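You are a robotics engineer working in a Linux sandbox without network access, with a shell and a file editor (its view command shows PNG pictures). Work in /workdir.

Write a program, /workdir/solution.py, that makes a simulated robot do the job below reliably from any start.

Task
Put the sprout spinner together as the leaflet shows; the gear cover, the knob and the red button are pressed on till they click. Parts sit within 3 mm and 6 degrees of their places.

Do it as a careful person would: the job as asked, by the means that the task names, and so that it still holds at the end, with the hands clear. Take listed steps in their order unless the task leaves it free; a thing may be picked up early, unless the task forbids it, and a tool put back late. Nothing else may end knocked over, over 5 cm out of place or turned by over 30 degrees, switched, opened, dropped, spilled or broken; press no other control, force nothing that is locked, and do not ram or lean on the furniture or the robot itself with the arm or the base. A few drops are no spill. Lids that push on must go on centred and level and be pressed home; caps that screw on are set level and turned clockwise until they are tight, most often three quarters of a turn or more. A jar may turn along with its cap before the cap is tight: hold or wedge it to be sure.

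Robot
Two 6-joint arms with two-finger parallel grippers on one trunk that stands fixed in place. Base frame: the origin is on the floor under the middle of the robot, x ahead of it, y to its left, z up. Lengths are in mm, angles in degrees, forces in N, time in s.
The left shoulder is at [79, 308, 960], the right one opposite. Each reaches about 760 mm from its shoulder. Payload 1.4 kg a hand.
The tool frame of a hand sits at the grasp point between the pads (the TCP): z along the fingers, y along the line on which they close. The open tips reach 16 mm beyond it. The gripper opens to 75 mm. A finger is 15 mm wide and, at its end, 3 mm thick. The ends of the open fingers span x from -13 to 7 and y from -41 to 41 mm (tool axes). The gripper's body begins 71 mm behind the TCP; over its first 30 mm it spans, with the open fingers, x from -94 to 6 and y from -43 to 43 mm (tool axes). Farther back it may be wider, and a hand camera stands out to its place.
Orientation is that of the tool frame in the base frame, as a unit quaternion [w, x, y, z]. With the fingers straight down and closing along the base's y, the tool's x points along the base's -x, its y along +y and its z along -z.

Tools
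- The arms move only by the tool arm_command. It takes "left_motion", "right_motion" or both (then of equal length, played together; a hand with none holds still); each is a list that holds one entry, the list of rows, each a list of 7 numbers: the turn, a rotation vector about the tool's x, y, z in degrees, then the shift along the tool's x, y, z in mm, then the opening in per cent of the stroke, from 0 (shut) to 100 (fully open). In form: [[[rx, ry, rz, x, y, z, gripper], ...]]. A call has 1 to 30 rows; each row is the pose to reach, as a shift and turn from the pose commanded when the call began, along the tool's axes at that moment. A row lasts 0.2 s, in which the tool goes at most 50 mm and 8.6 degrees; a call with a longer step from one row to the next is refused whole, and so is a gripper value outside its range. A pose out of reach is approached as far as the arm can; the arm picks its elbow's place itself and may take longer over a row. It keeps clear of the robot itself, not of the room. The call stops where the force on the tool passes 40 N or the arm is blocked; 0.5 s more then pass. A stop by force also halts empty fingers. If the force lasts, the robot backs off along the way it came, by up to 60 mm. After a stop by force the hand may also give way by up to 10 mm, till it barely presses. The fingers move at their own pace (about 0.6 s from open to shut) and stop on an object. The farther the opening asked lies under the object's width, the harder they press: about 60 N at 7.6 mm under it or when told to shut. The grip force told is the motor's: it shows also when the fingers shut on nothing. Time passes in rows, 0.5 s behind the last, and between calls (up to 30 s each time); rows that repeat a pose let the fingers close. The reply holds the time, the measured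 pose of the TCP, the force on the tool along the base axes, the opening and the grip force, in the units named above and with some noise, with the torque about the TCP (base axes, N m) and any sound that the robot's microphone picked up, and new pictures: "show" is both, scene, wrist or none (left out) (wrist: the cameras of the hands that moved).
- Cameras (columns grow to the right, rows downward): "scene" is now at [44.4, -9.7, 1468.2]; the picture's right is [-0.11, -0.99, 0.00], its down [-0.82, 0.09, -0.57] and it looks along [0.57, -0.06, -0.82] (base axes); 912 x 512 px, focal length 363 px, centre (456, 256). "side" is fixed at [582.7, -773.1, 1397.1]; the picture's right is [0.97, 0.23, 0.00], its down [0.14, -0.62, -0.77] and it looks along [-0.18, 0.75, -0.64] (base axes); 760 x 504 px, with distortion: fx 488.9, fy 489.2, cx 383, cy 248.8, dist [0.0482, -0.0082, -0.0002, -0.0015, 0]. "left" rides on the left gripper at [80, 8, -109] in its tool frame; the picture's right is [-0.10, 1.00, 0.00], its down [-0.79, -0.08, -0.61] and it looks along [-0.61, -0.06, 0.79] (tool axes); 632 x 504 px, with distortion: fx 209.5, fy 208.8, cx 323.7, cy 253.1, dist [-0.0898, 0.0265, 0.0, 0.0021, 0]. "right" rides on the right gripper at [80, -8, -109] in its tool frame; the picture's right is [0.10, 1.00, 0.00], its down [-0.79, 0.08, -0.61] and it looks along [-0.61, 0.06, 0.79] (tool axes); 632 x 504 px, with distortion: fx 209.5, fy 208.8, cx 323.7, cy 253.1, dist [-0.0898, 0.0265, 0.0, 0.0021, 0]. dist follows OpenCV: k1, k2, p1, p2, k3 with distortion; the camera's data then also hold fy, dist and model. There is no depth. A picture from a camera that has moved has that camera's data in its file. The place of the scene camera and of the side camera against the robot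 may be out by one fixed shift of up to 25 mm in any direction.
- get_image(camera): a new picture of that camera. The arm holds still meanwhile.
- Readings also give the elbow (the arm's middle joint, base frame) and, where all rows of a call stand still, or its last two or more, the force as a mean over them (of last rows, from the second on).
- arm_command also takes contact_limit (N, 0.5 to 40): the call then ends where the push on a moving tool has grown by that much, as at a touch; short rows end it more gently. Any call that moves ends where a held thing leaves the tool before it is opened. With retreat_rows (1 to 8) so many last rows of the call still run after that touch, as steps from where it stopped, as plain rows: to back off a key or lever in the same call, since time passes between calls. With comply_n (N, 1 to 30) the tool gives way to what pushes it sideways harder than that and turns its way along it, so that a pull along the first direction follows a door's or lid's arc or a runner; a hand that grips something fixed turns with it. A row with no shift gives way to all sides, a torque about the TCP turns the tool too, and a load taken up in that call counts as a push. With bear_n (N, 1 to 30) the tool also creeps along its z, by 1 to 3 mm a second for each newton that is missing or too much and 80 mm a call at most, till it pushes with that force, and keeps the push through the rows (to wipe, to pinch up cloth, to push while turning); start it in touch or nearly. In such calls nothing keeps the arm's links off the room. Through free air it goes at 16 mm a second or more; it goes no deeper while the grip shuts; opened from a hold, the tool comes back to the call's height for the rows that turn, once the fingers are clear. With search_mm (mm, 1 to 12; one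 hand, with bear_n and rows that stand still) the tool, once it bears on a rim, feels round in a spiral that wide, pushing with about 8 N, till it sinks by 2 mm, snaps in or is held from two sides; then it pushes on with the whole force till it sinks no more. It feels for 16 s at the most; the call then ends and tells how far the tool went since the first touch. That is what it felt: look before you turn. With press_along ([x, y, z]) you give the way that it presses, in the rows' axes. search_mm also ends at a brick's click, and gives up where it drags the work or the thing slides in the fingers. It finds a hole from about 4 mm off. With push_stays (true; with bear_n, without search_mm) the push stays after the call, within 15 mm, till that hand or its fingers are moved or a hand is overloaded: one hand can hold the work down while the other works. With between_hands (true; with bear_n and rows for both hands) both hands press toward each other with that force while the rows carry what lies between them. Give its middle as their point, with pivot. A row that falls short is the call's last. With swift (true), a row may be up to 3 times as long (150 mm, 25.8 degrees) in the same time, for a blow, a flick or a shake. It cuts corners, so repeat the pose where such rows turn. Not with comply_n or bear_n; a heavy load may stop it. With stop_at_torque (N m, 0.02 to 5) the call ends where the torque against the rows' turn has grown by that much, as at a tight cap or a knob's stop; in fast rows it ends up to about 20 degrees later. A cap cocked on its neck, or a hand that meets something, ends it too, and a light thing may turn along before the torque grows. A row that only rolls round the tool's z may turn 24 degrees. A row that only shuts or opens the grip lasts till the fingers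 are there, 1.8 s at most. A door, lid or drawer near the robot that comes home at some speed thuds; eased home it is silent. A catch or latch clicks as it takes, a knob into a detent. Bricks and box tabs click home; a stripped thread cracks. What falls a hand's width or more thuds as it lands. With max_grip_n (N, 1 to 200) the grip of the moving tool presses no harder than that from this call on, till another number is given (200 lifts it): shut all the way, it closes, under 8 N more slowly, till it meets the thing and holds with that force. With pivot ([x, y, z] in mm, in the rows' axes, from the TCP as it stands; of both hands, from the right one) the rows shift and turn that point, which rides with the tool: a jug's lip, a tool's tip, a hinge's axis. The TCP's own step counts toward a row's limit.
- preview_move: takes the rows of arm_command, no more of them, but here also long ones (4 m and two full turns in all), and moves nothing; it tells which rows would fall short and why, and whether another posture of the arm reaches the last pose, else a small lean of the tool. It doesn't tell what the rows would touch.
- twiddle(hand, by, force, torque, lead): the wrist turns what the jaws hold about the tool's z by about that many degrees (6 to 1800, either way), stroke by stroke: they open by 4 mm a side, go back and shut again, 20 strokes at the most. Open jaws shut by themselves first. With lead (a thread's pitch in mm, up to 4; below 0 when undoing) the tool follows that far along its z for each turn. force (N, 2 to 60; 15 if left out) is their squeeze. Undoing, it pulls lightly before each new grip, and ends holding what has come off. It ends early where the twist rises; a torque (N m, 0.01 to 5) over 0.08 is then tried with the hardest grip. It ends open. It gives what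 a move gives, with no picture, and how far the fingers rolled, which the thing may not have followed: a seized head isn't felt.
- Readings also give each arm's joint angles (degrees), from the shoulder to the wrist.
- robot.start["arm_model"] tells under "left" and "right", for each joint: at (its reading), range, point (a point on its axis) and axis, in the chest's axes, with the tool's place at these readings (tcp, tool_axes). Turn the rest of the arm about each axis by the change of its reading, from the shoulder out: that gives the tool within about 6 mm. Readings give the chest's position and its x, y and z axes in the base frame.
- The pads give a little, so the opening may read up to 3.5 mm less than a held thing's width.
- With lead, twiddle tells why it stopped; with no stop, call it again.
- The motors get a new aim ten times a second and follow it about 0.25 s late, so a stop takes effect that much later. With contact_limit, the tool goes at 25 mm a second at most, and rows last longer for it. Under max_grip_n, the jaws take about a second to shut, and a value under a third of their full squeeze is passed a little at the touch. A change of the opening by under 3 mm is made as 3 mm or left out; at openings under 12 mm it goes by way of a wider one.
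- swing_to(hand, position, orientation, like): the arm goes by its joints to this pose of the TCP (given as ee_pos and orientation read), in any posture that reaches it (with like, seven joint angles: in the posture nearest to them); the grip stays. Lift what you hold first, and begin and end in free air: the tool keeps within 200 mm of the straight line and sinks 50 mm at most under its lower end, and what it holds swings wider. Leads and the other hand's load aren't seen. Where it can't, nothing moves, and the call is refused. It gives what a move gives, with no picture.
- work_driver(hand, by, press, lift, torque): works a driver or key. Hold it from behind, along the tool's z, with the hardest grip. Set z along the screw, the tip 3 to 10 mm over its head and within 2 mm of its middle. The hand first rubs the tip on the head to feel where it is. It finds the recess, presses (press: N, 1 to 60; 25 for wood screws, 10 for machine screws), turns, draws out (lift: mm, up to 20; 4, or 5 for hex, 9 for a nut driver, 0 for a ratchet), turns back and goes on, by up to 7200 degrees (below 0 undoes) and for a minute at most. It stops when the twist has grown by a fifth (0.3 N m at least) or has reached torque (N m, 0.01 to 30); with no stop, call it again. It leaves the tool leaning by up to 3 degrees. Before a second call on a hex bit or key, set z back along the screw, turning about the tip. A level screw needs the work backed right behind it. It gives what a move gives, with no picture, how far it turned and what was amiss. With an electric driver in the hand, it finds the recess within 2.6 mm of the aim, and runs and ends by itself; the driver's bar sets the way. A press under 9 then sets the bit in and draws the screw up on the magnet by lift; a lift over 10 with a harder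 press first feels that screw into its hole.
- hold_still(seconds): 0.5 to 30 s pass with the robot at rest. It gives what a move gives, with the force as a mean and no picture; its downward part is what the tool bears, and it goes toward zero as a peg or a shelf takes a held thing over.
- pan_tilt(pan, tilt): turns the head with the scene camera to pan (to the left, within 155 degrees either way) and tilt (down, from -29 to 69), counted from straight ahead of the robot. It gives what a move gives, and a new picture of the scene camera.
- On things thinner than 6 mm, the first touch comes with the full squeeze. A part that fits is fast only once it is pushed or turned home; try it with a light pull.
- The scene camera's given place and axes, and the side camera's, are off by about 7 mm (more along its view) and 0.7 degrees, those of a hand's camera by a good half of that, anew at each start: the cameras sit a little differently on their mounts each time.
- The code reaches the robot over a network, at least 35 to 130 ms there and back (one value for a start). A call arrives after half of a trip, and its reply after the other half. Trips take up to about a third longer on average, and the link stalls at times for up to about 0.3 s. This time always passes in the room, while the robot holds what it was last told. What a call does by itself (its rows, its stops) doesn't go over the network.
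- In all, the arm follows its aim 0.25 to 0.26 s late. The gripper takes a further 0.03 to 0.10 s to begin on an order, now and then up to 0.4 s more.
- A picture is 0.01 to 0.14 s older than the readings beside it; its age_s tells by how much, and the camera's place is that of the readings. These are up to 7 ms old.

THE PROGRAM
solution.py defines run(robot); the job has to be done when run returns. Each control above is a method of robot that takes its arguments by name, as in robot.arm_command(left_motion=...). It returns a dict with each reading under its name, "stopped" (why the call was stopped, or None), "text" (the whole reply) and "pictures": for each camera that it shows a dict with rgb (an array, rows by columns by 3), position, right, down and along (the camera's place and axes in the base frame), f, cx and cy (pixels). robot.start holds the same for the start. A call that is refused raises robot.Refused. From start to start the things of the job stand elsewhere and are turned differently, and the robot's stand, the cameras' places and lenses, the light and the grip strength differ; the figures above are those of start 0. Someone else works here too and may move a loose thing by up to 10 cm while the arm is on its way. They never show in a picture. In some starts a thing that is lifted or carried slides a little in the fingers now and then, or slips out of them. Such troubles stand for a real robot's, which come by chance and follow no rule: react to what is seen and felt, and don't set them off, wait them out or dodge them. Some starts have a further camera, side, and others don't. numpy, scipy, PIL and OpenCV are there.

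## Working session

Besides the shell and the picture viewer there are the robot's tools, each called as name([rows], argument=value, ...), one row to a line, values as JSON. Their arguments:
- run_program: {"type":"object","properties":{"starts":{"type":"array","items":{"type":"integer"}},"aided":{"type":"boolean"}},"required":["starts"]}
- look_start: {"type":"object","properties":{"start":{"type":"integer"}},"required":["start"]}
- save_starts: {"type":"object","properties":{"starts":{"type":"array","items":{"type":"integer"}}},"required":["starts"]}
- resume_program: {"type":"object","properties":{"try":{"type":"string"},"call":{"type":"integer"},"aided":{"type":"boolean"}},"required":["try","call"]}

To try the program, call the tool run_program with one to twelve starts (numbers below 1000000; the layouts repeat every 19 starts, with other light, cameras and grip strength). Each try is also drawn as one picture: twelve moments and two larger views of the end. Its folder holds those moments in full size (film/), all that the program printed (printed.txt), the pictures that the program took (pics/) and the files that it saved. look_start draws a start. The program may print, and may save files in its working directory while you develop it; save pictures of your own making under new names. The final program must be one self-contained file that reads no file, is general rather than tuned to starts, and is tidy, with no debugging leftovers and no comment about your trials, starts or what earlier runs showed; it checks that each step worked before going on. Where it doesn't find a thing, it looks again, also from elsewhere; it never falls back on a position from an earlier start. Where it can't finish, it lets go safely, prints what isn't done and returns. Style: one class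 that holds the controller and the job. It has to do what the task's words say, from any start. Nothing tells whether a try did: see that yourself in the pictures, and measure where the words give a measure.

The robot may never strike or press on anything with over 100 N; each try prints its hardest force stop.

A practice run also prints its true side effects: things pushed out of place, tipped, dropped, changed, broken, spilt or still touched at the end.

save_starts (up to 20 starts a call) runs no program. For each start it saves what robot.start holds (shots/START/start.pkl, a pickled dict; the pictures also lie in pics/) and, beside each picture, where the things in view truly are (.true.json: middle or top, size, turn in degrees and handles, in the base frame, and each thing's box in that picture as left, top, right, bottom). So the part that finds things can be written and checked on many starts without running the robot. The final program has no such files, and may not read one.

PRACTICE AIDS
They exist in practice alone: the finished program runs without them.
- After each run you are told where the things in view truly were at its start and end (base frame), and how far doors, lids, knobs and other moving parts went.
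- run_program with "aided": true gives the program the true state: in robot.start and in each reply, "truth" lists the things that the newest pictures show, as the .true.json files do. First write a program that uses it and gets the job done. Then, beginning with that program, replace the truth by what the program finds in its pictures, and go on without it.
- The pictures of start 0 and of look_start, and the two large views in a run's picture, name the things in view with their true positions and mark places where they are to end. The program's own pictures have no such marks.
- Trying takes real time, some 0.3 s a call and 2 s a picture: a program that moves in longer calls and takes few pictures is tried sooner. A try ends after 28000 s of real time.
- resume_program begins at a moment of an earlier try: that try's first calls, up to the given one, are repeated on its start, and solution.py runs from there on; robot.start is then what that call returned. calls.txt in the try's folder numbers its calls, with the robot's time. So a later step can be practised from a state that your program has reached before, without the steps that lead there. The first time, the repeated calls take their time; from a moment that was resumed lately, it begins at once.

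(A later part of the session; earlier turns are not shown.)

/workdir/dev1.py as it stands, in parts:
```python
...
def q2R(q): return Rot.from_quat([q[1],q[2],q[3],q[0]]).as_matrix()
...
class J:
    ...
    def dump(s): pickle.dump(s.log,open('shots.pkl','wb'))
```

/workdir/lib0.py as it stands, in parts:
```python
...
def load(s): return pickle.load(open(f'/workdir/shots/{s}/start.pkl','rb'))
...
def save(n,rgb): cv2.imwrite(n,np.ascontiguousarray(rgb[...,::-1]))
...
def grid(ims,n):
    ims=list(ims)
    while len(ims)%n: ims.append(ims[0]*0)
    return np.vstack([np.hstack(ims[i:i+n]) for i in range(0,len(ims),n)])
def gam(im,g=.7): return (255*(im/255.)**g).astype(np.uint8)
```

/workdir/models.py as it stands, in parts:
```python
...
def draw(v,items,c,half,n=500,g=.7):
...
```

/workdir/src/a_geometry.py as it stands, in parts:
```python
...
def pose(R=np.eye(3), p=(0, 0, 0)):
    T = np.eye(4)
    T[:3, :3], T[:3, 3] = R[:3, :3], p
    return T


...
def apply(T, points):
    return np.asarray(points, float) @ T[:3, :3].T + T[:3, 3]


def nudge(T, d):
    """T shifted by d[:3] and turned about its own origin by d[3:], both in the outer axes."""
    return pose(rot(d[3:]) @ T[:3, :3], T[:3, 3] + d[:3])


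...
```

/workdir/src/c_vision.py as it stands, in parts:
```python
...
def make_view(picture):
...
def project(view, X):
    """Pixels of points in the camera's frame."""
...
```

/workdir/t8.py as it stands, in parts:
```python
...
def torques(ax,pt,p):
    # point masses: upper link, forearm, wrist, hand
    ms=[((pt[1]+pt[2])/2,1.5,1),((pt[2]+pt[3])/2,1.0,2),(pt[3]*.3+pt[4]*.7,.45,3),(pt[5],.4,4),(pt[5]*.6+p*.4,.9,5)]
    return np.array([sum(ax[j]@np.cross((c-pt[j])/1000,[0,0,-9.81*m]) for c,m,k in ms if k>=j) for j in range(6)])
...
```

```bash
cd /workdir; export OMP_NUM_THREADS=1; cat > t9.py <<'E'
from t8 import *
for run in ('004_start2','005_start18','006_start4','006_start7'):
  S=pickle.load(open(f'runs/{run}/shots.pkl','rb')); prev={}; L={'left':[],'right':[]}; bad=set()
  for o in S:
    if 'cmd' not in o: continue
    h=o['hand']; q=np.radians(o[h+'_joint angles'])[[0,1,3,4,5,6]]; cmd=o['cmd'] if not isinstance(o['cmd'],tuple) else None
    qc,e=A[h].ik(cmd[:3,3],cmd[:3,:3],q); p,R,ax,pt=A[h].fk(q)
    if 'reach' in o['text'] or o['stopped']: bad.add(h)
    if h not in bad and h in prev: L[h].append((np.degrees(q-prev[h]),np.degrees(qc-q),torques(ax,pt,p)))
    prev[h]=q
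  for h in L:
    if len(L[h])<6: continue
    m,e,t=map(np.array,zip(*L[h])); print(run,h,len(m))
    for j in range(6):
        k=abs(m[:,j])>2
        if k.sum()<5: continue
        X=np.c_[np.sign(m[k,j]),np.ones(k.sum())]; 
        if j in (1,2): X=np.c_[X,t[k,j]]
        c=np.linalg.lstsq(X,e[k,j],rcond=None)[0]; print('  J',j,k.sum(),c,'res',(e[k,j]-X@c).std().round(2))
E
python3 t9.py; grep -n "reach" runs/006_start2/printed.txt | head; sed -n 1,30p runs/006_start2/calls.txt | cut -c1-220
```

```text
006_start4 left 29
  J 0 25 [0.08 0.01] res 0.13
  J 1 22 [ 0.45  0.3  -0.01] res 0.25
  J 2 20 [ 0.29 -1.28  0.17] res 0.44
  J 3 21 [0.23 0.06] res 0.33
  J 4 23 [0.29 0.12] res 0.11
  J 5 23 [0.23 0.06] res 0.13
006_start4 right 8
  J 3 5 [ 0.37 -0.27] res 0.21
006_start7 left 29
  J 0 25 [0.11 0.04] res 0.17
  J 1 23 [ 0.27  0.01 -0.  ] res 0.3
  J 2 26 [ 0.07 -2.73  0.44] res 0.49
  J 3 21 [0.09 0.04] res 0.3
  J 4 20 [ 0.23 -0.02] res 0.15
  J 5 22 [0.16 0.01] res 0.18
006_start7 right 8
  J 3 5 [ 0.17 -0.17] res 0.24
1:right  None ['right hand out of reach, approached as far as the arm can: row 24 (row 24: joint 4 at its end (1 is at the shoulder); short by 11.0 mm and 6.0 degrees)']
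1 2.6 s arm_command
2 5.9 s arm_command
3 6.0 s get_image
4 9.9 s arm_command
5 11.9 s arm_command
6 13.9 s arm_command
7 16.0 s arm_command
8 19.9 s arm_command
9 21.9 s arm_command
10 24.0 s arm_command
11 26.2 s arm_command
12 29.3 s arm_command
13 32.9 s arm_command
14 35.4 s arm_command
15 35.5 s get_image
16 39.4 s arm_command
17 39.5 s get_image
18 41.8 s arm_command
19 41.9 s get_image
20 47.4 s arm_command
21 47.5 s get_image
22 51.8 s arm_command
23 54.2 s arm_command
24 57.7 s arm_command
25 61.5 s arm_command
26 64.0 s arm_command
27 66.4 s arm_command
28 70.2 s arm_command
29 73.0 s arm_command
30 74.9 s arm_command
```

```bash
cd /workdir; export OMP_NUM_THREADS=1; python3 - <<'E'
from lib0 import *
S=pickle.load(open('runs/006_start4/shots.pkl','rb'))
ims=[gam(o['pictures']['left']['rgb'][::-1,::-1],.5) for o in S if o['tag']=='other']+[gam(o['pictures']['left']['rgb'][::-1,::-1],.5) for o in S if o['tag']=='self' and o['hand']=='left'][2:3]
save('v/a.png',grid(ims,3))
print([o for o in S if o['tag']=='cal'][3]['text'])
E
```

```text
t: 60.7
left_ee_pos: [331.6, 398.6, 1000.3]
left_orientation: [0.087, -0.173, 0.981, 0.012]
left_wrist_force: [1.2, 0.3, -0.1]
left_mean force: [0.93, 0.21, 0.18]
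left_torque: [0.0, -0.04, 0.0]
left_gripper_width: 75.1
left_gripper_force: 0.0
left_joint angles: [-20.2, 4.1, 0.0, 94.9, 70.9, 89.5, -0.2]
left_elbow: [96.1, 313.0, 1223.2]
right_ee_pos: [543.9, -205.2, 916.4]
right_orientation: [0.143, 0.19, 0.971, -0.032]
right_wrist_force: [-3.6, -1.2, -1.1]
right_mean force: [-5.33, -0.91, -1.55]
right_torque: [0.03, -0.05, -0.02]
right_gripper_width: 75.1
right_gripper_force: 0.1
right_joint angles: [11.6, 49.5, 0.0, 47.7, 69.0, 99.7, 32.6]
right_elbow: [275.9, -256.1, 1131.1]
right joints allow a turn about the tool's z of: [80.0, -150.0]
chest position: [0.2, 0.2, 960.2]
chest axes: [[1.0, 0.0, 0.0], [0.0, 1.0, 0.0], [0.0, 0.0, 1.0]]
head pan, tilt: [2.6, 56.7]
```

View /workdir/v/a.png

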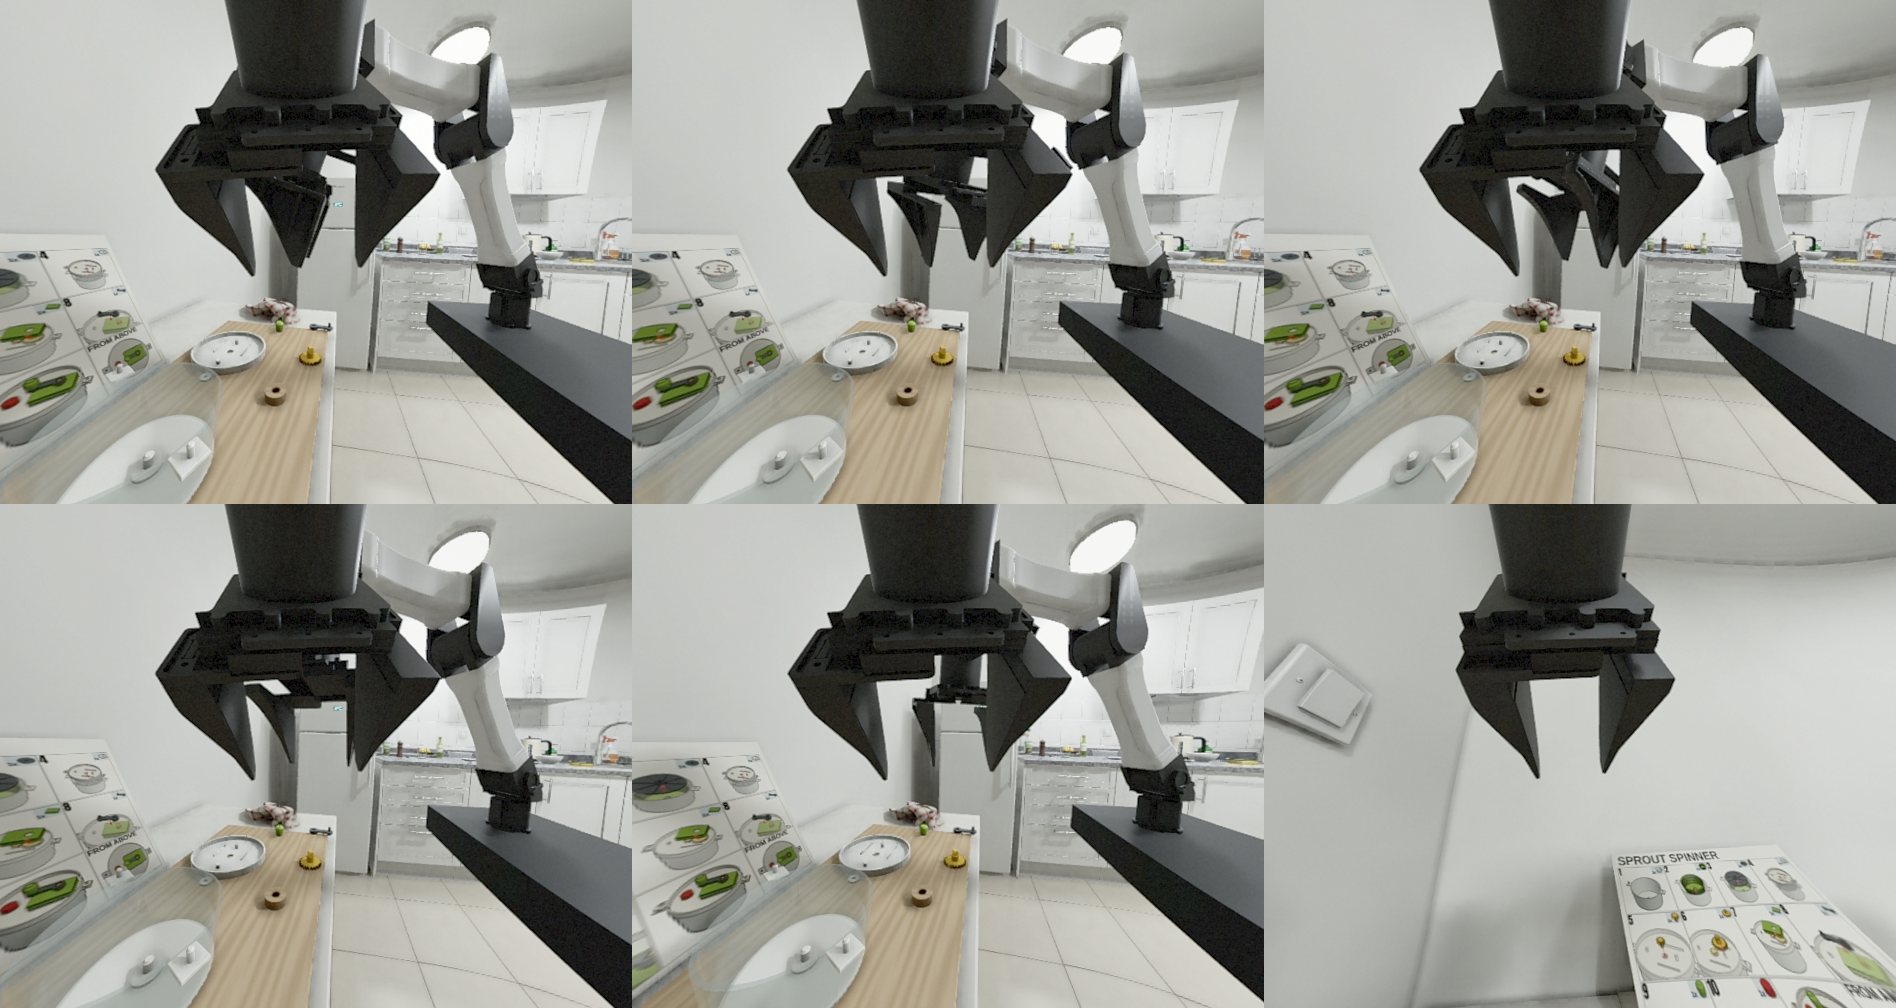

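```bash
cd /workdir; export OMP_NUM_THREADS=1; cat > t10.py <<'E'
from t3 import *
V=[]
for s in (2,4,7):
    S=pickle.load(open(f'runs/006_start{s}/shots.pkl','rb'))
    for o in S:
        if o['tag']=='self':
            h=o['hand']; v=make_view(o['pictures'][h]); H=pose(q2R(o[h+'_orientation']),o[h+'_ee_pos'])
            V.append(Record(s=s,h=h,v=v,T=inv(v.told)@H,w=o[h+'_gripper_width'])); print(s,h,V[-1].w,inv(V[-1].T)[:3,3],o['pictures'][h].get('age_s'))
pickle.dump(V,open('v/self.pkl','wb'))
save('v/a.png',grid([draw(a.v,[],apply(a.T,[-5,0,-15]),75,620,.45) for a in V[8:12]+V[22:24]],3))
E
python3 t10.py
```

```text
0.49008822441101074
2 left 0.0 [  79.31    8.63 -109.61] 0.019
2 left 21.8 [  79.2     8.96 -109.77] 0.043
2 left 44.9 [  79.23    8.8  -109.88] 0.047
2 left 74.9 [  79.43    9.   -109.84] 0.037
2 right 0.0 [  79.78   -7.36 -108.64] 0.038
2 right 21.8 [  79.91   -7.26 -108.39] 0.028
2 right 44.9 [  79.92   -7.46 -108.66] 0.029
2 right 74.9 [  80.05   -6.94 -108.75] 0.03
4 left 0.0 [  79.28    6.73 -109.06] 0.038
4 left 21.9 [  78.99    6.83 -109.38] 0.028
4 left 45.1 [  79.36    6.93 -109.23] 0.042
4 left 75.1 [  79.45    6.83 -109.28] 0.022
4 right 0.0 [  80.04   -8.33 -109.95] 0.022
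4 right 21.9 [  80.32   -7.93 -110.07] 0.045
4 right 45.1 [  80.07   -8.06 -110.16] 0.035
4 right 75.1 [  80.23   -8.2  -110.09] 0.015
7 left 0.0 [  79.36    7.32 -110.11] 0.084
7 left 22.0 [  79.43    7.22 -109.89] 0.106
7 left 44.8 [  79.31    6.96 -109.99] 0.096
7 left 74.9 [  79.31    7.22 -109.97] 0.085
7 right 0.0 [  80.72   -7.67 -110.2 ] 0.085
7 right 22.0 [  80.19   -7.67 -110.37] 0.084
7 right 44.8 [  80.34   -8.03 -110.29] 0.097
7 right 74.9 [  80.46   -7.87 -110.11] 0.076
```

View /workdir/v/a.png

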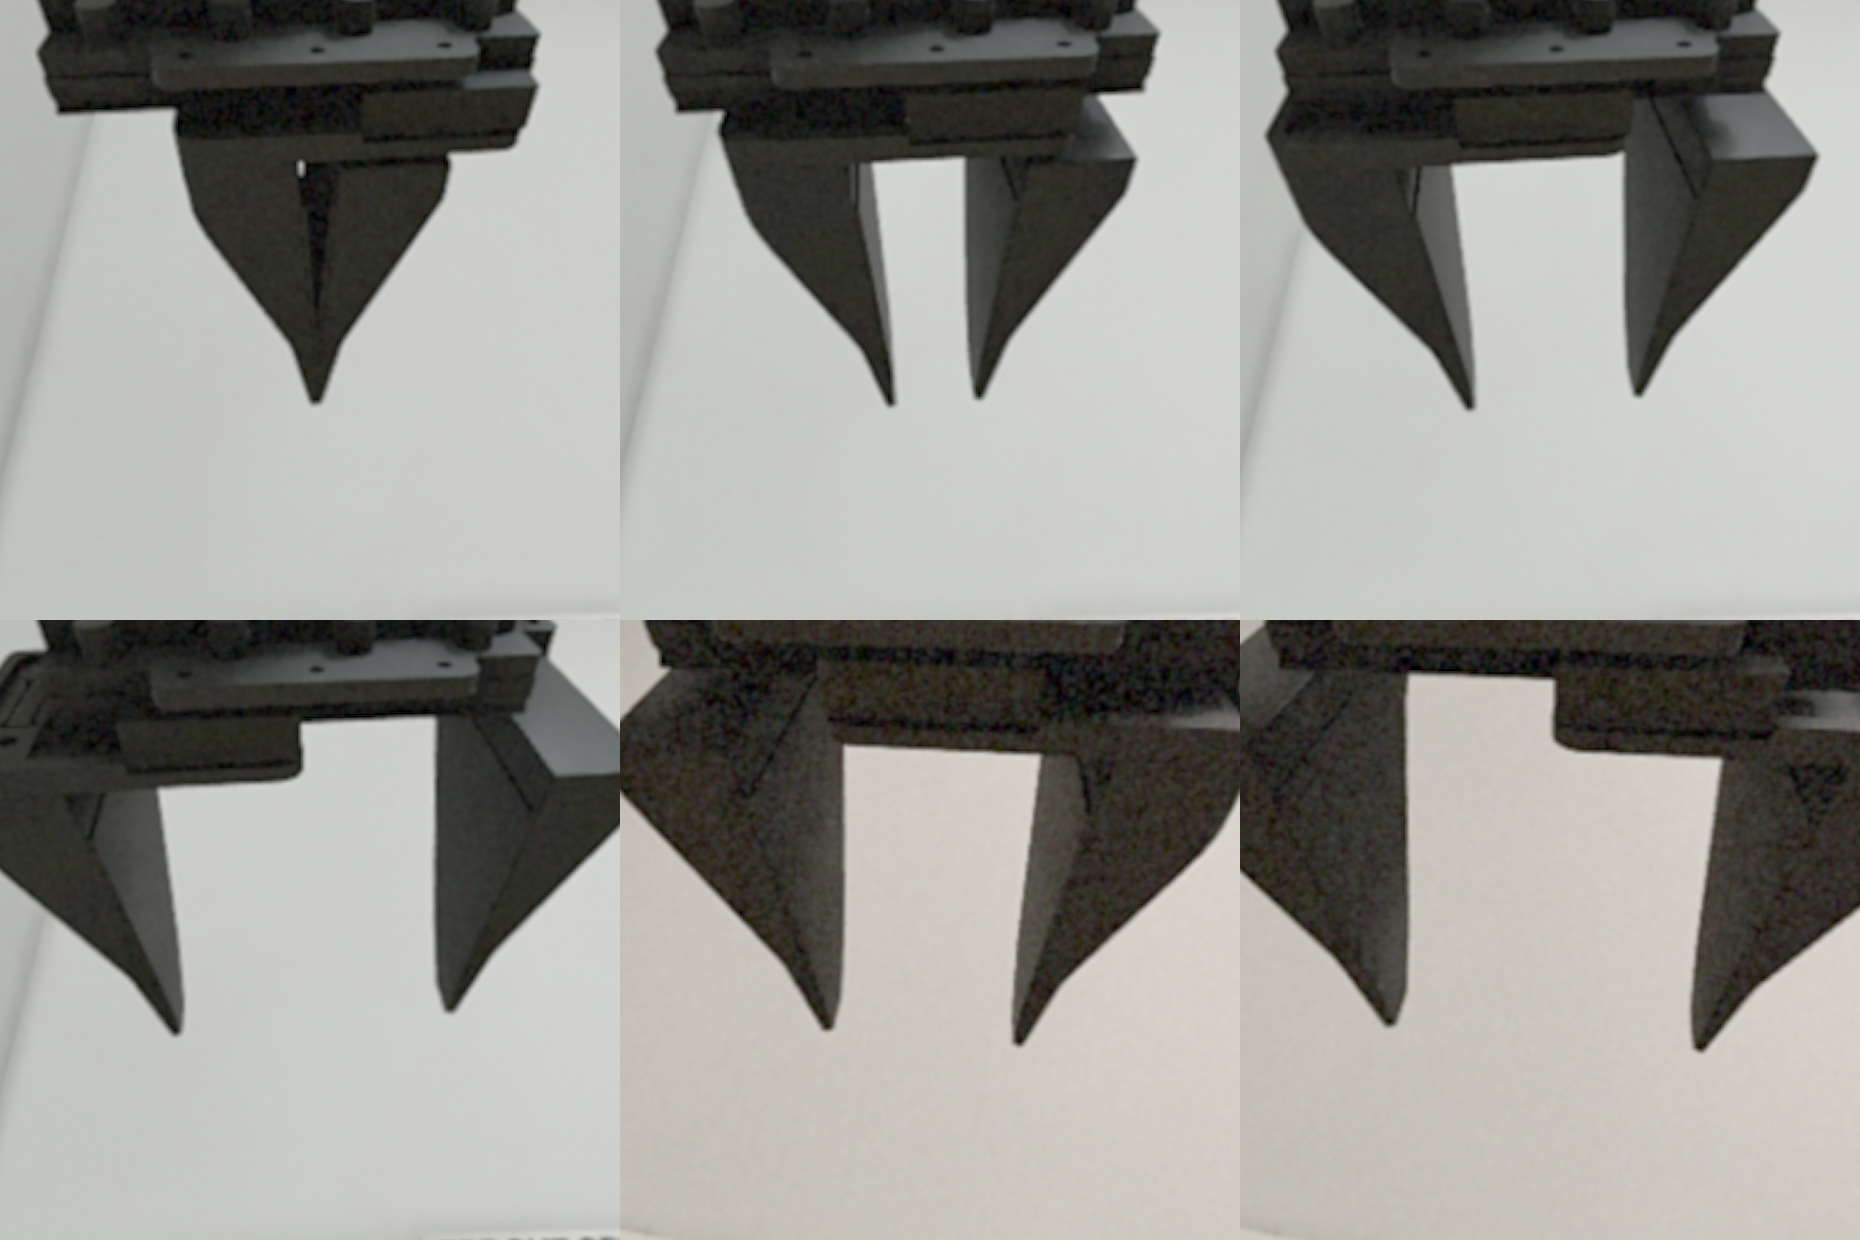

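```bash
cd /workdir; export OMP_NUM_THREADS=1; cat > t11.py <<'E'
from t3 import *
from scipy.optimize import least_squares
V=pickle.load(open('v/self.pkl','rb'))
def field(v):
    g=cv2.resize(v.image.mean(2),None,fx=3,fy=3,interpolation=cv2.INTER_CUBIC)
    mid=g[len(g)//3:len(g)*3//4]; dark=(g<.45*np.percentile(mid,70)+.5*np.percentile(mid,8)).astype(np.uint8)
    return cv2.GaussianBlur((cv2.distanceTransform(1-dark,cv2.DIST_L2,5)-cv2.distanceTransform(dark,cv2.DIST_L2,5))/3,(0,0),1.5)
from scipy.ndimage import map_coordinates
for a in V: a.F=field(a.v)
K={(2,'right'):[4.12,.81,-1.76,.14,-.19,.06],(2,'left'):[-2.71,1.09,-1.43,.39,-.26,-.17],(4,'right'):[-7.15,-1.34,5.4,0,-.43,0],(4,'left'):[5.62,-.31,-5.16,.45,.14,-.25],(7,'right'):[-5.45,-1.58,3.16,0,.12,-.3],(7,'left'):[6.23,-.19,-8.22,-.12,-.28,.46]}
keys=list(K); m0=np.array([K[k] for k in keys])
# vertices: tip outer, knee outer, shoulder outer, tip inner-rear, tip inner-front, front far, rack
X0=np.array([[6,2.0,16],[6.5,4.6,3],[6.5,16,-30],[5,0,16],[-3,0,16],[-45,0,-30],[6,-8,-42],[6,-30,-42]],float)
def segs(X,w):
    out=[]
    for s in (-1,1):
        Y=(X+[0,w/2,0])*[1,s,1]
        out+=[(Y[0],Y[1],8),(Y[1],Y[2],16)]
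        if w>35: out+=[(Y[4],Y[5],16),(Y[3],Y[4],3),(Y[3]+[0,s*.7,0],Y[0]-[0,s*.7,0],3)]
    return np.vstack([a+np.outer(np.linspace(.12,.88,n),b-a) for a,b,n in out])
def cam(a,m): return nudge(inv(a.T),m*np.r_[1,1,1,[DEG]*3])
def res(x,X=None):
    m=x[:36].reshape(6,6); dil=x[36:42]; X=x[42:].reshape(-1,3); r=[]
    for a in V:
        i=keys.index((a.s,a.h)); u=project(a.v,apply(inv(cam(a,m[i])),segs(X,a.w)))*3+1
        d=(map_coordinates(a.F,u.T[::-1],order=1)-dil[i])/.2
        r.append(np.sign(d)*np.sqrt(2*c*c*np.log1p((d/c)**2/2)))
    return np.concatenate(r+[((m-m0)/([.7,.7,1]+[.2]*3)).ravel(),dil/.3,((X-X0)/SG).ravel()])
SG=np.ones_like(X0)*3; SG[[0,3,4],2]=.3; SG[3:6,1]=.1; SG[2,2]=SG[5,2]=.1
x=np.r_[m0.ravel(),np.zeros(6),X0.ravel()]
for c in (20,4,2): x=least_squares(res,x,diff_step=None,max_nfev=25).x
m=x[:36].reshape(6,6); X=x[42:].reshape(-1,3); print(m,m-m0,x[36:42],X,np.median(abs(res(x)))*.2,sep='\n')
save('v/a.png',grid([draw(a.v,[(apply(inv(cam(a,m[keys.index((a.s,a.h))])),segs(X,a.w)),(255,0,0))],apply(a.T,[-5,0,-15]),65,500,.45) for a in [V[8],V[10],V[11],V[20],V[22],V[23]]],3))
E
time python3 t11.py
```

```text
0.4108140468597412
[[ 3.55  0.51 -2.85  0.32 -0.36  0.01]
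 [-2.89  0.67 -2.18  0.62 -0.41  0.16]
 [-7.85 -1.04  5.94 -0.14 -0.37  0.19]
 [ 6.05 -0.19 -7.52 -0.08  0.09 -0.4 ]
 [-6.   -1.2   4.92 -0.37  0.01  0.02]
 [ 6.13 -0.11 -7.92 -0.33 -0.44  0.31]]
[[-0.57 -0.3  -1.09  0.18 -0.17 -0.05]
 [-0.18 -0.42 -0.75  0.23 -0.15  0.33]
 [-0.7   0.3   0.54 -0.14  0.06  0.19]
 [ 0.43  0.12 -2.36 -0.53 -0.05 -0.15]
 [-0.55  0.38  1.76 -0.37 -0.11  0.32]
 [-0.1   0.08  0.3  -0.21 -0.16 -0.15]]
[1.49 1.75 1.87 1.6  1.93 1.6 ]
[[  7.88   2.96  11.34]
 [  7.94   4.17   2.26]
 [  9.69   9.36 -28.28]
 [  6.04   0.09  14.03]
 [ -3.81  -0.77  16.59]
 [-40.32   0.   -30.  ]
 [  6.    -8.   -42.  ]
 [  6.   -30.   -42.  ]]
0.3062396885773315
real	0m21.642s
user	0m20.569s
sys	0m0.452s
```

View /workdir/v/a.png

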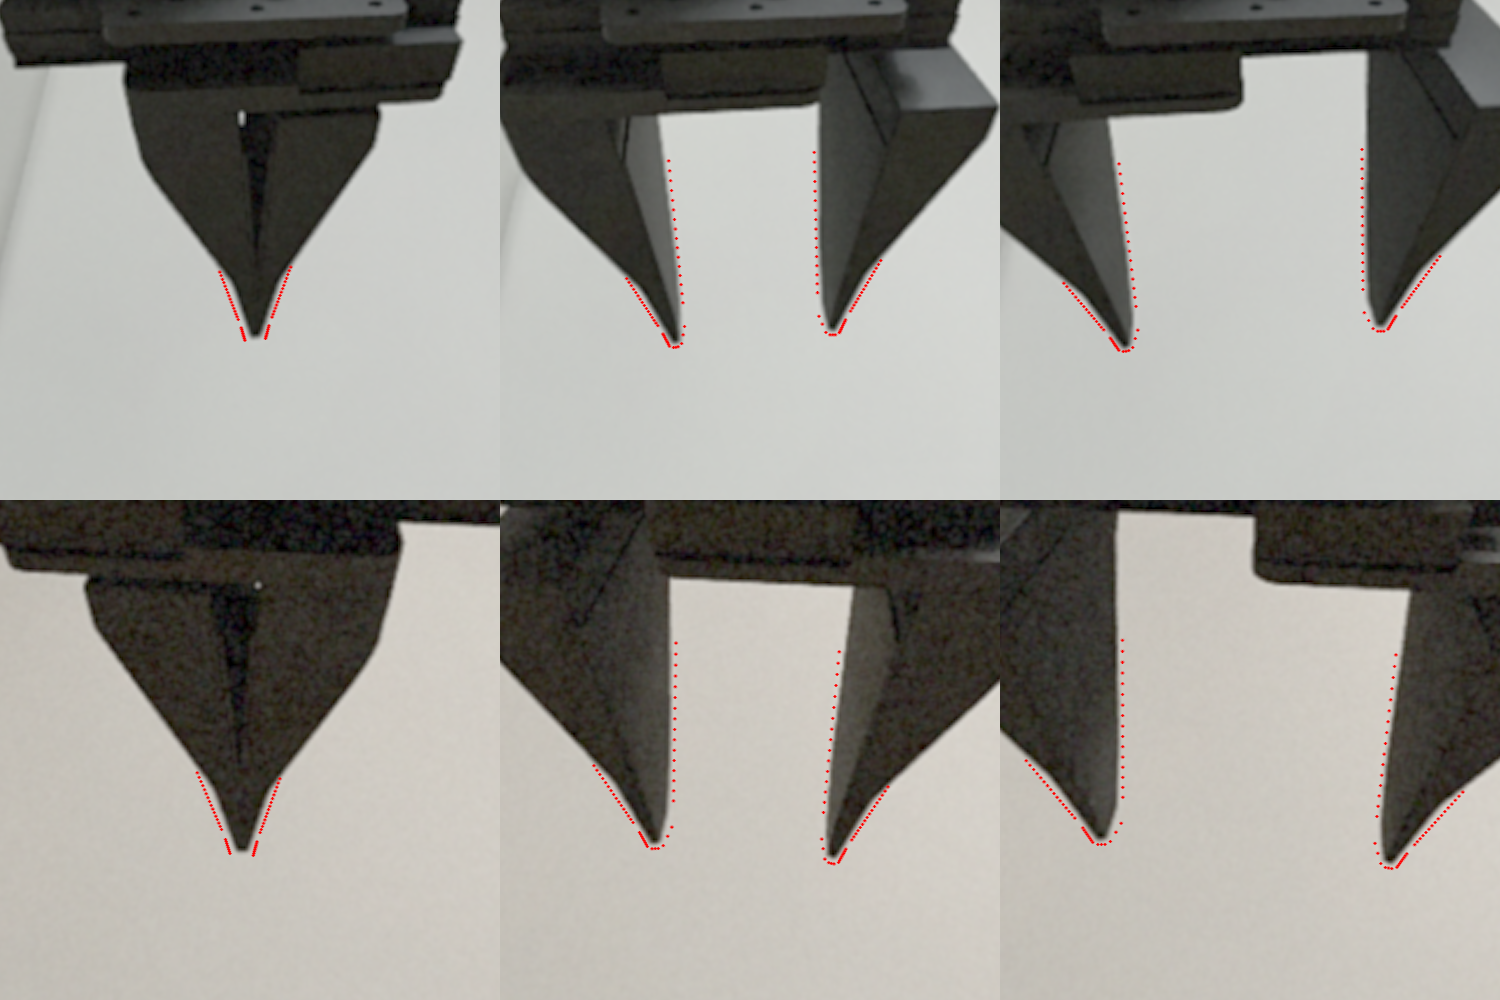

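```bash
cd /workdir; export OMP_NUM_THREADS=1; python3 - <<'E'
s=open('t11.py').read()
s=s.replace("X0=np.array([[6,2.0,16],[6.5,4.6,3],[6.5,16,-30],[5,0,16],[-3,0,16],[-45,0,-30],[6,-8,-42],[6,-30,-42]],float)","X0=np.array([[6,1.8,12],[7,5.2,-12],[8,16,-40],[5,0,12],[-4,0,14],[-48,0,-40],[7,-8,-58],[7,-14,-58]],float)")
s=s.replace("SG[[0,3,4],2]=.3;","SG[6:,1]=.01;").replace("dil/.3","dil/.05")
s=s.replace("    return np.vstack([a+np.outer","    if 40<w<50: out+=[(X[6]+[0,w/2,0],X[7]+[0,w/2,0]-[0,10,0],8)]\n    return np.vstack([a+np.outer")
s=s.replace("(Y[0],Y[1],8)","(Y[0],Y[1],16)").replace(",(Y[3]+[0,s*.7,0],Y[0]-[0,s*.7,0],3)",",(Y[3],Y[0],2)")
open('t11.py','w').write(s)
E
time python3 t11.py
```

```text
0.3957383632659912
[[ 3.38  0.65 -2.57  0.26 -0.12  0.14]
 [-3.02  0.24 -1.02  0.41 -0.2   0.17]
 [-7.96 -0.83  7.99 -0.13 -0.26  0.24]
 [ 5.98  0.15 -5.55 -0.02  0.07 -0.26]
 [-6.3  -0.73  7.09 -0.21  0.15  0.09]
 [ 5.38 -0.39 -6.73 -0.42 -0.    0.27]]
[[-0.74 -0.16 -0.81  0.12  0.07  0.08]
 [-0.31 -0.85  0.41  0.02  0.06  0.34]
 [-0.81  0.51  2.59 -0.13  0.17  0.24]
 [ 0.36  0.46 -0.39 -0.47 -0.07 -0.01]
 [-0.85  0.85  3.93 -0.21  0.03  0.39]
 [-0.85 -0.2   1.49 -0.3   0.28 -0.19]]
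[ 0.1  -0.01 -0.03 -0.02 -0.02 -0.02]
[[  8.28   1.87  10.31]
 [  7.98   6.53 -15.19]
 [  8.49  16.29 -39.84]
 [  5.52   0.12  13.77]
 [ -6.59   0.01  13.87]
 [-46.52   1.08 -39.68]
 [  1.57  -8.   -62.12]
 [  6.69 -14.   -65.2 ]]
0.31150986335795106
real	0m20.308s
user	0m19.093s
sys	0m0.450s
```

View /workdir/v/a.png

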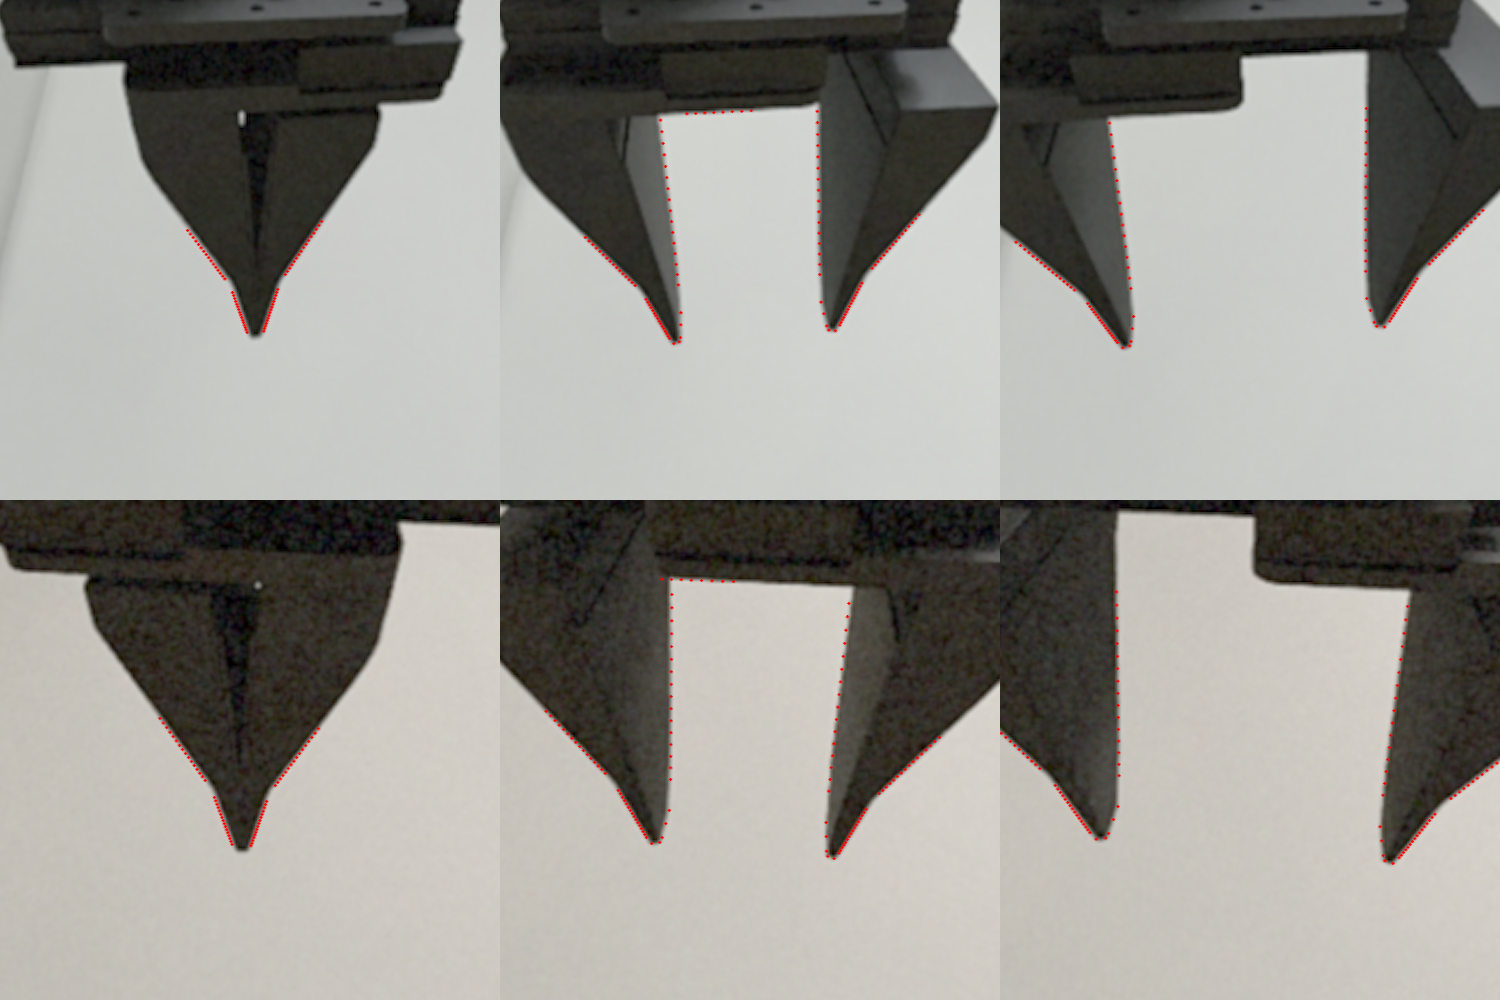

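```bash
cd /workdir; export OMP_NUM_THREADS=1; python3 - <<'E'
s=open('t11.py').read()
s=s.replace("K={(2,","for a in V: a.T=[b for b in V if (b.s,b.h)==(a.s,a.h)][0].T\nK={(2,")
s=s.replace("(X[6]+[0,w/2,0],X[7]+[0,w/2,0]-[0,10,0],8)","(X[6]*[1,0,1]+[0,-11,0],X[6]*[1,0,1]+[0,11,0],10)")
s=s.replace("[[6,1.8,12],[7,5.2,-12],[8,16,-40],[5,0,12],[-4,0,14],[-48,0,-40],[7,-8,-58]","[[7,1.8,11],[7,6.4,-15],[7,18,-45],[6,0,14],[-6,0,14],[-46,0,-40],[4,-8,-64]")
s=s.replace("[.7,.7,1]+[.2]*3","[1,1,1.5]+[.25]*3").replace("for c in (20,4,2): x=least_squares(res,x,diff_step=None,max_nfev=25).x","def jac(x): r=res(x); return np.array([(res(x+.02*e)-res(x-.02*e))/.04 for e in np.eye(len(x))]).T\nfor c in (20,4,2): x=least_squares(res,x,jac,max_nfev=15).x")
open('t11.py','w').write(s)
E
time python3 t11.py
```

```text
0.42421531677246094
[[ 3.74  0.66 -4.75  0.38 -0.26  0.03]
 [-2.37 -1.42 -3.25  0.06 -0.45 -0.61]
 [-7.46  0.11  5.61  0.18 -0.51  0.54]
 [ 6.05  0.78 -7.78  0.05  0.03 -0.07]
 [-6.3  -0.05  4.75 -0.01  0.07  0.38]
 [ 6.01 -0.98 -8.17 -0.57 -0.46  0.15]]
[[-0.38 -0.15 -2.99  0.24 -0.07 -0.03]
 [ 0.34 -2.51 -1.82 -0.33 -0.19 -0.44]
 [-0.31  1.45  0.21  0.18 -0.08  0.54]
 [ 0.43  1.09 -2.62 -0.4  -0.11  0.18]
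 [-0.85  1.53  1.59 -0.01 -0.05  0.68]
 [-0.22 -0.79  0.05 -0.45 -0.18 -0.31]]
[ 0.04 -0.01 -0.   -0.11  0.   -0.07]
[[  7.69   2.01   8.98]
 [  8.35   6.26 -17.83]
 [  8.75  17.26 -45.02]
 [  5.03   0.1   11.88]
 [ -8.47   0.1   10.15]
 [-47.64   1.68 -39.93]
 [  8.14  -8.   -68.23]
 [  7.   -14.   -58.  ]]
0.31859000599851584
real	0m31.347s
user	0m30.012s
sys	0m0.465s
```

```bash
cd /workdir; export OMP_NUM_THREADS=1; cat >> t11.py <<'E'
for a in V[8:16]+V[20:24]:
    i=keys.index((a.s,a.h)); u=project(a.v,apply(inv(cam(a,m[i])),segs(X,a.w)))*3+1; d=map_coordinates(a.F,u.T[::-1],order=1)
    n=([16,16,16,3,2] if a.w>35 else [16,16])*2+([10] if 40<a.w<50 else [])
    print(a.s,a.h,a.w,' | '.join('%.1f %.1f %.1f'%(e[0],e[len(e)//2],e[-1]) for e in np.split(d,np.cumsum(n)[:-1])))
E
time python3 t11.py | tail -12
```

```text
4 left 0.0 0.6 0.4 0.2 | 0.2 0.1 -0.1 | 0.4 0.2 0.3 | 0.4 0.4 0.2
4 left 21.9 -0.7 -0.9 -1.0 | -1.0 -1.1 -1.3 | -0.9 -1.1 -1.2 | -1.1 -1.1 -1.2
4 left 45.1 -0.1 -0.3 -0.4 | -0.4 -0.5 -0.4 | 0.2 -0.1 0.3 | 0.1 -0.1 0.5 | -0.1 -0.2 -0.2 | -0.5 -0.5 -0.5 | -0.3 -0.3 -0.4 | -0.1 -0.2 0.3 | -0.2 -0.0 0.3 | -0.2 -0.2 -0.2 | -0.3 -0.3 -0.3
4 left 75.1 0.3 0.4 0.4 | 0.3 0.3 0.2 | 0.1 -0.4 -0.2 | -0.2 -0.4 0.2 | -0.2 0.0 0.0 | -0.1 -0.0 0.0 | 0.2 0.1 -0.1 | 0.0 -0.3 -0.2 | -0.2 -0.6 0.0 | -0.2 -0.2 -0.2
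4 right 0.0 0.6 0.2 0.0 | 0.3 0.3 0.2 | 0.7 0.7 0.5 | 0.5 0.4 0.1
4 right 21.9 -0.9 -1.2 -1.4 | -1.1 -1.1 -1.3 | -0.6 -0.9 -1.0 | -0.9 -1.0 -1.2
4 right 45.1 -0.4 -0.4 -0.6 | -0.3 -0.3 -0.4 | 0.2 -0.1 0.4 | 0.1 -0.2 0.5 | -0.1 -0.1 -0.1 | -0.1 -0.1 -0.3 | -0.4 -0.5 -0.3 | 0.2 -0.1 0.3 | 0.2 -0.1 0.6 | 0.1 -0.2 -0.2 | -0.1 -0.0 -0.1
4 right 75.1 0.2 0.2 0.3 | 0.5 0.4 0.4 | 0.5 -0.1 0.0 | -0.0 -0.3 0.4 | -0.3 -0.0 -0.0 | 0.2 0.3 0.5 | 0.3 0.3 0.2 | 0.4 -0.2 0.1 | 0.1 -0.3 0.6 | -0.1 0.0 0.0
7 right 0.0 0.5 0.3 0.0 | 0.4 0.4 0.3 | 0.8 0.6 0.4 | 0.6 0.4 0.2
7 right 22.0 -0.9 -1.0 -1.3 | -0.9 -1.1 -1.1 | -0.5 -0.8 -0.9 | -0.6 -0.8 -1.1
7 right 44.8 -0.5 -0.5 -0.6 | -0.4 -0.3 -0.5 | 0.2 0.1 0.6 | 0.2 -0.0 0.3 | 0.1 0.0 0.0 | -0.2 -0.3 -0.5 | -0.5 -0.5 -0.5 | 0.3 0.0 0.8 | 0.3 0.0 0.7 | 0.2 -0.0 -0.0 | 0.3 -0.2 -0.1
7 right 74.9 0.3 0.4 0.3 | 0.4 0.3 0.6 | 0.0 -0.1 0.0 | -0.0 -0.1 0.3 | -0.0 0.2 0.2 | 0.2 0.3 0.3 | 0.3 0.4 0.2 | 0.3 0.1 0.1 | 0.0 -0.3 0.5 | -0.0 0.0 0.0
real	0m30.649s
user	0m29.767s
sys	0m0.460s
```

```bash
cd /workdir; export OMP_NUM_THREADS=1; python3 - <<'E'
s=open('t11.py').read()
s=s.replace("K={(2,","V=[a for a in V if a.w>5]\nK={(2,",1).replace("SG[3:6,1]=.1","SG[3:6,1]=1").replace("[V[8],V[10],V[11],V[20],V[22],V[23]]","[V[6],V[7],V[8],V[15],V[16],V[17]]").replace("V[8:16]+V[20:24]","V[6:12]+V[15:18]")
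open('t11.py','w').write(s)
E
time python3 t11.py
```

```text
0.3768942356109619
[[ 4.23 -0.01 -6.2   0.19 -0.35 -0.08]
 [-2.25 -0.61 -4.72  0.33 -0.41 -0.47]
 [-7.46 -0.71  4.31 -0.1  -0.47  0.4 ]
 [ 6.53  1.58 -9.33  0.27 -0.03  0.07]
 [-6.16 -0.84  3.42 -0.27  0.07  0.25]
 [ 6.54 -0.35 -9.74 -0.38 -0.53  0.24]]
[[ 0.11 -0.82 -4.44  0.05 -0.16 -0.14]
 [ 0.46 -1.7  -3.29 -0.06 -0.15 -0.3 ]
 [-0.31  0.63 -1.09 -0.1  -0.04  0.4 ]
 [ 0.91  1.89 -4.17 -0.18 -0.17  0.32]
 [-0.71  0.74  0.26 -0.27 -0.05  0.55]
 [ 0.31 -0.16 -1.52 -0.26 -0.25 -0.22]]
[ 0.08 -0.04 -0.03 -0.05  0.02  0.01]
[[  6.08   2.86  10.46]
 [  6.32   7.59 -16.76]
 [  6.62  19.22 -44.98]
 [  5.02   0.3   11.04]
 [ -7.73  -0.05   8.48]
 [-50.25   2.44 -39.94]
 [  7.35  -8.   -69.08]
 [  7.   -14.   -58.  ]]
0.08324805333293815
4 left 21.9 -0.0 -0.1 -0.1 | -0.1 -0.1 -0.2 | -0.0 -0.1 -0.0 | -0.1 -0.1 -0.3
4 left 45.1 0.1 -0.0 0.0 | -0.1 -0.0 0.0 | 0.2 -0.2 0.0 | 0.0 -0.1 0.5 | -0.2 -0.1 -0.1 | -0.0 0.1 0.1 | -0.0 0.0 0.1 | 0.1 -0.2 -0.0 | -0.2 0.2 0.6 | -0.2 -0.0 -0.0 | -0.2 -0.2 -0.3
4 left 75.1 -0.1 0.1 0.1 | -0.0 -0.0 0.0 | 0.2 -0.2 0.1 | -0.1 -0.3 0.3 | -0.0 -0.1 -0.1 | -0.2 -0.1 -0.0 | -0.0 -0.0 -0.4 | 0.2 -0.1 -0.0 | -0.0 -0.4 0.3 | -0.0 -0.2 -0.2
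4 right 21.9 0.0 -0.1 -0.1 | -0.0 -0.1 -0.3 | -0.0 -0.1 0.0 | -0.1 0.1 0.0
4 right 45.1 0.1 0.1 0.0 | -0.1 0.1 -0.0 | 0.4 -0.1 0.2 | 0.1 -0.0 0.7 | -0.2 -0.0 -0.0 | 0.0 0.1 0.0 | -0.2 -0.1 0.2 | 0.0 -0.4 -0.1 | -0.0 -0.2 0.5 | 0.0 -0.2 -0.2 | -0.0 0.0 0.1
4 right 75.1 0.0 0.1 0.1 | 0.1 -0.1 -0.0 | 0.5 0.0 0.2 | -0.1 -0.2 0.4 | -0.3 -0.1 -0.1 | -0.3 -0.2 -0.0 | -0.2 -0.0 -0.1 | 0.2 -0.2 0.2 | 0.1 -0.3 0.4 | -0.0 -0.3 -0.3
7 right 22.0 0.1 0.1 -0.1 | 0.1 0.0 -0.0 | 0.2 0.0 0.2 | 0.2 0.2 0.2
7 right 44.8 -0.0 0.1 -0.0 | -0.1 0.1 -0.1 | 0.4 -0.0 0.3 | 0.1 0.0 0.4 | 0.1 0.1 0.1 | -0.1 0.0 -0.1 | -0.2 -0.1 -0.0 | 0.1 -0.3 0.4 | 0.0 0.0 0.6 | 0.1 -0.0 -0.0 | 0.2 -0.2 0.0
7 right 74.9 0.2 0.2 0.1 | -0.0 0.1 0.0 | 0.1 -0.0 0.3 | 0.0 -0.0 0.4 | 0.1 0.0 0.0 | -0.2 -0.1 -0.1 | -0.1 0.0 -0.0 | 0.2 0.2 0.2 | 0.0 -0.3 0.4 | 0.1 -0.1 -0.1
real	0m17.882s
user	0m17.201s
sys	0m0.433s
```

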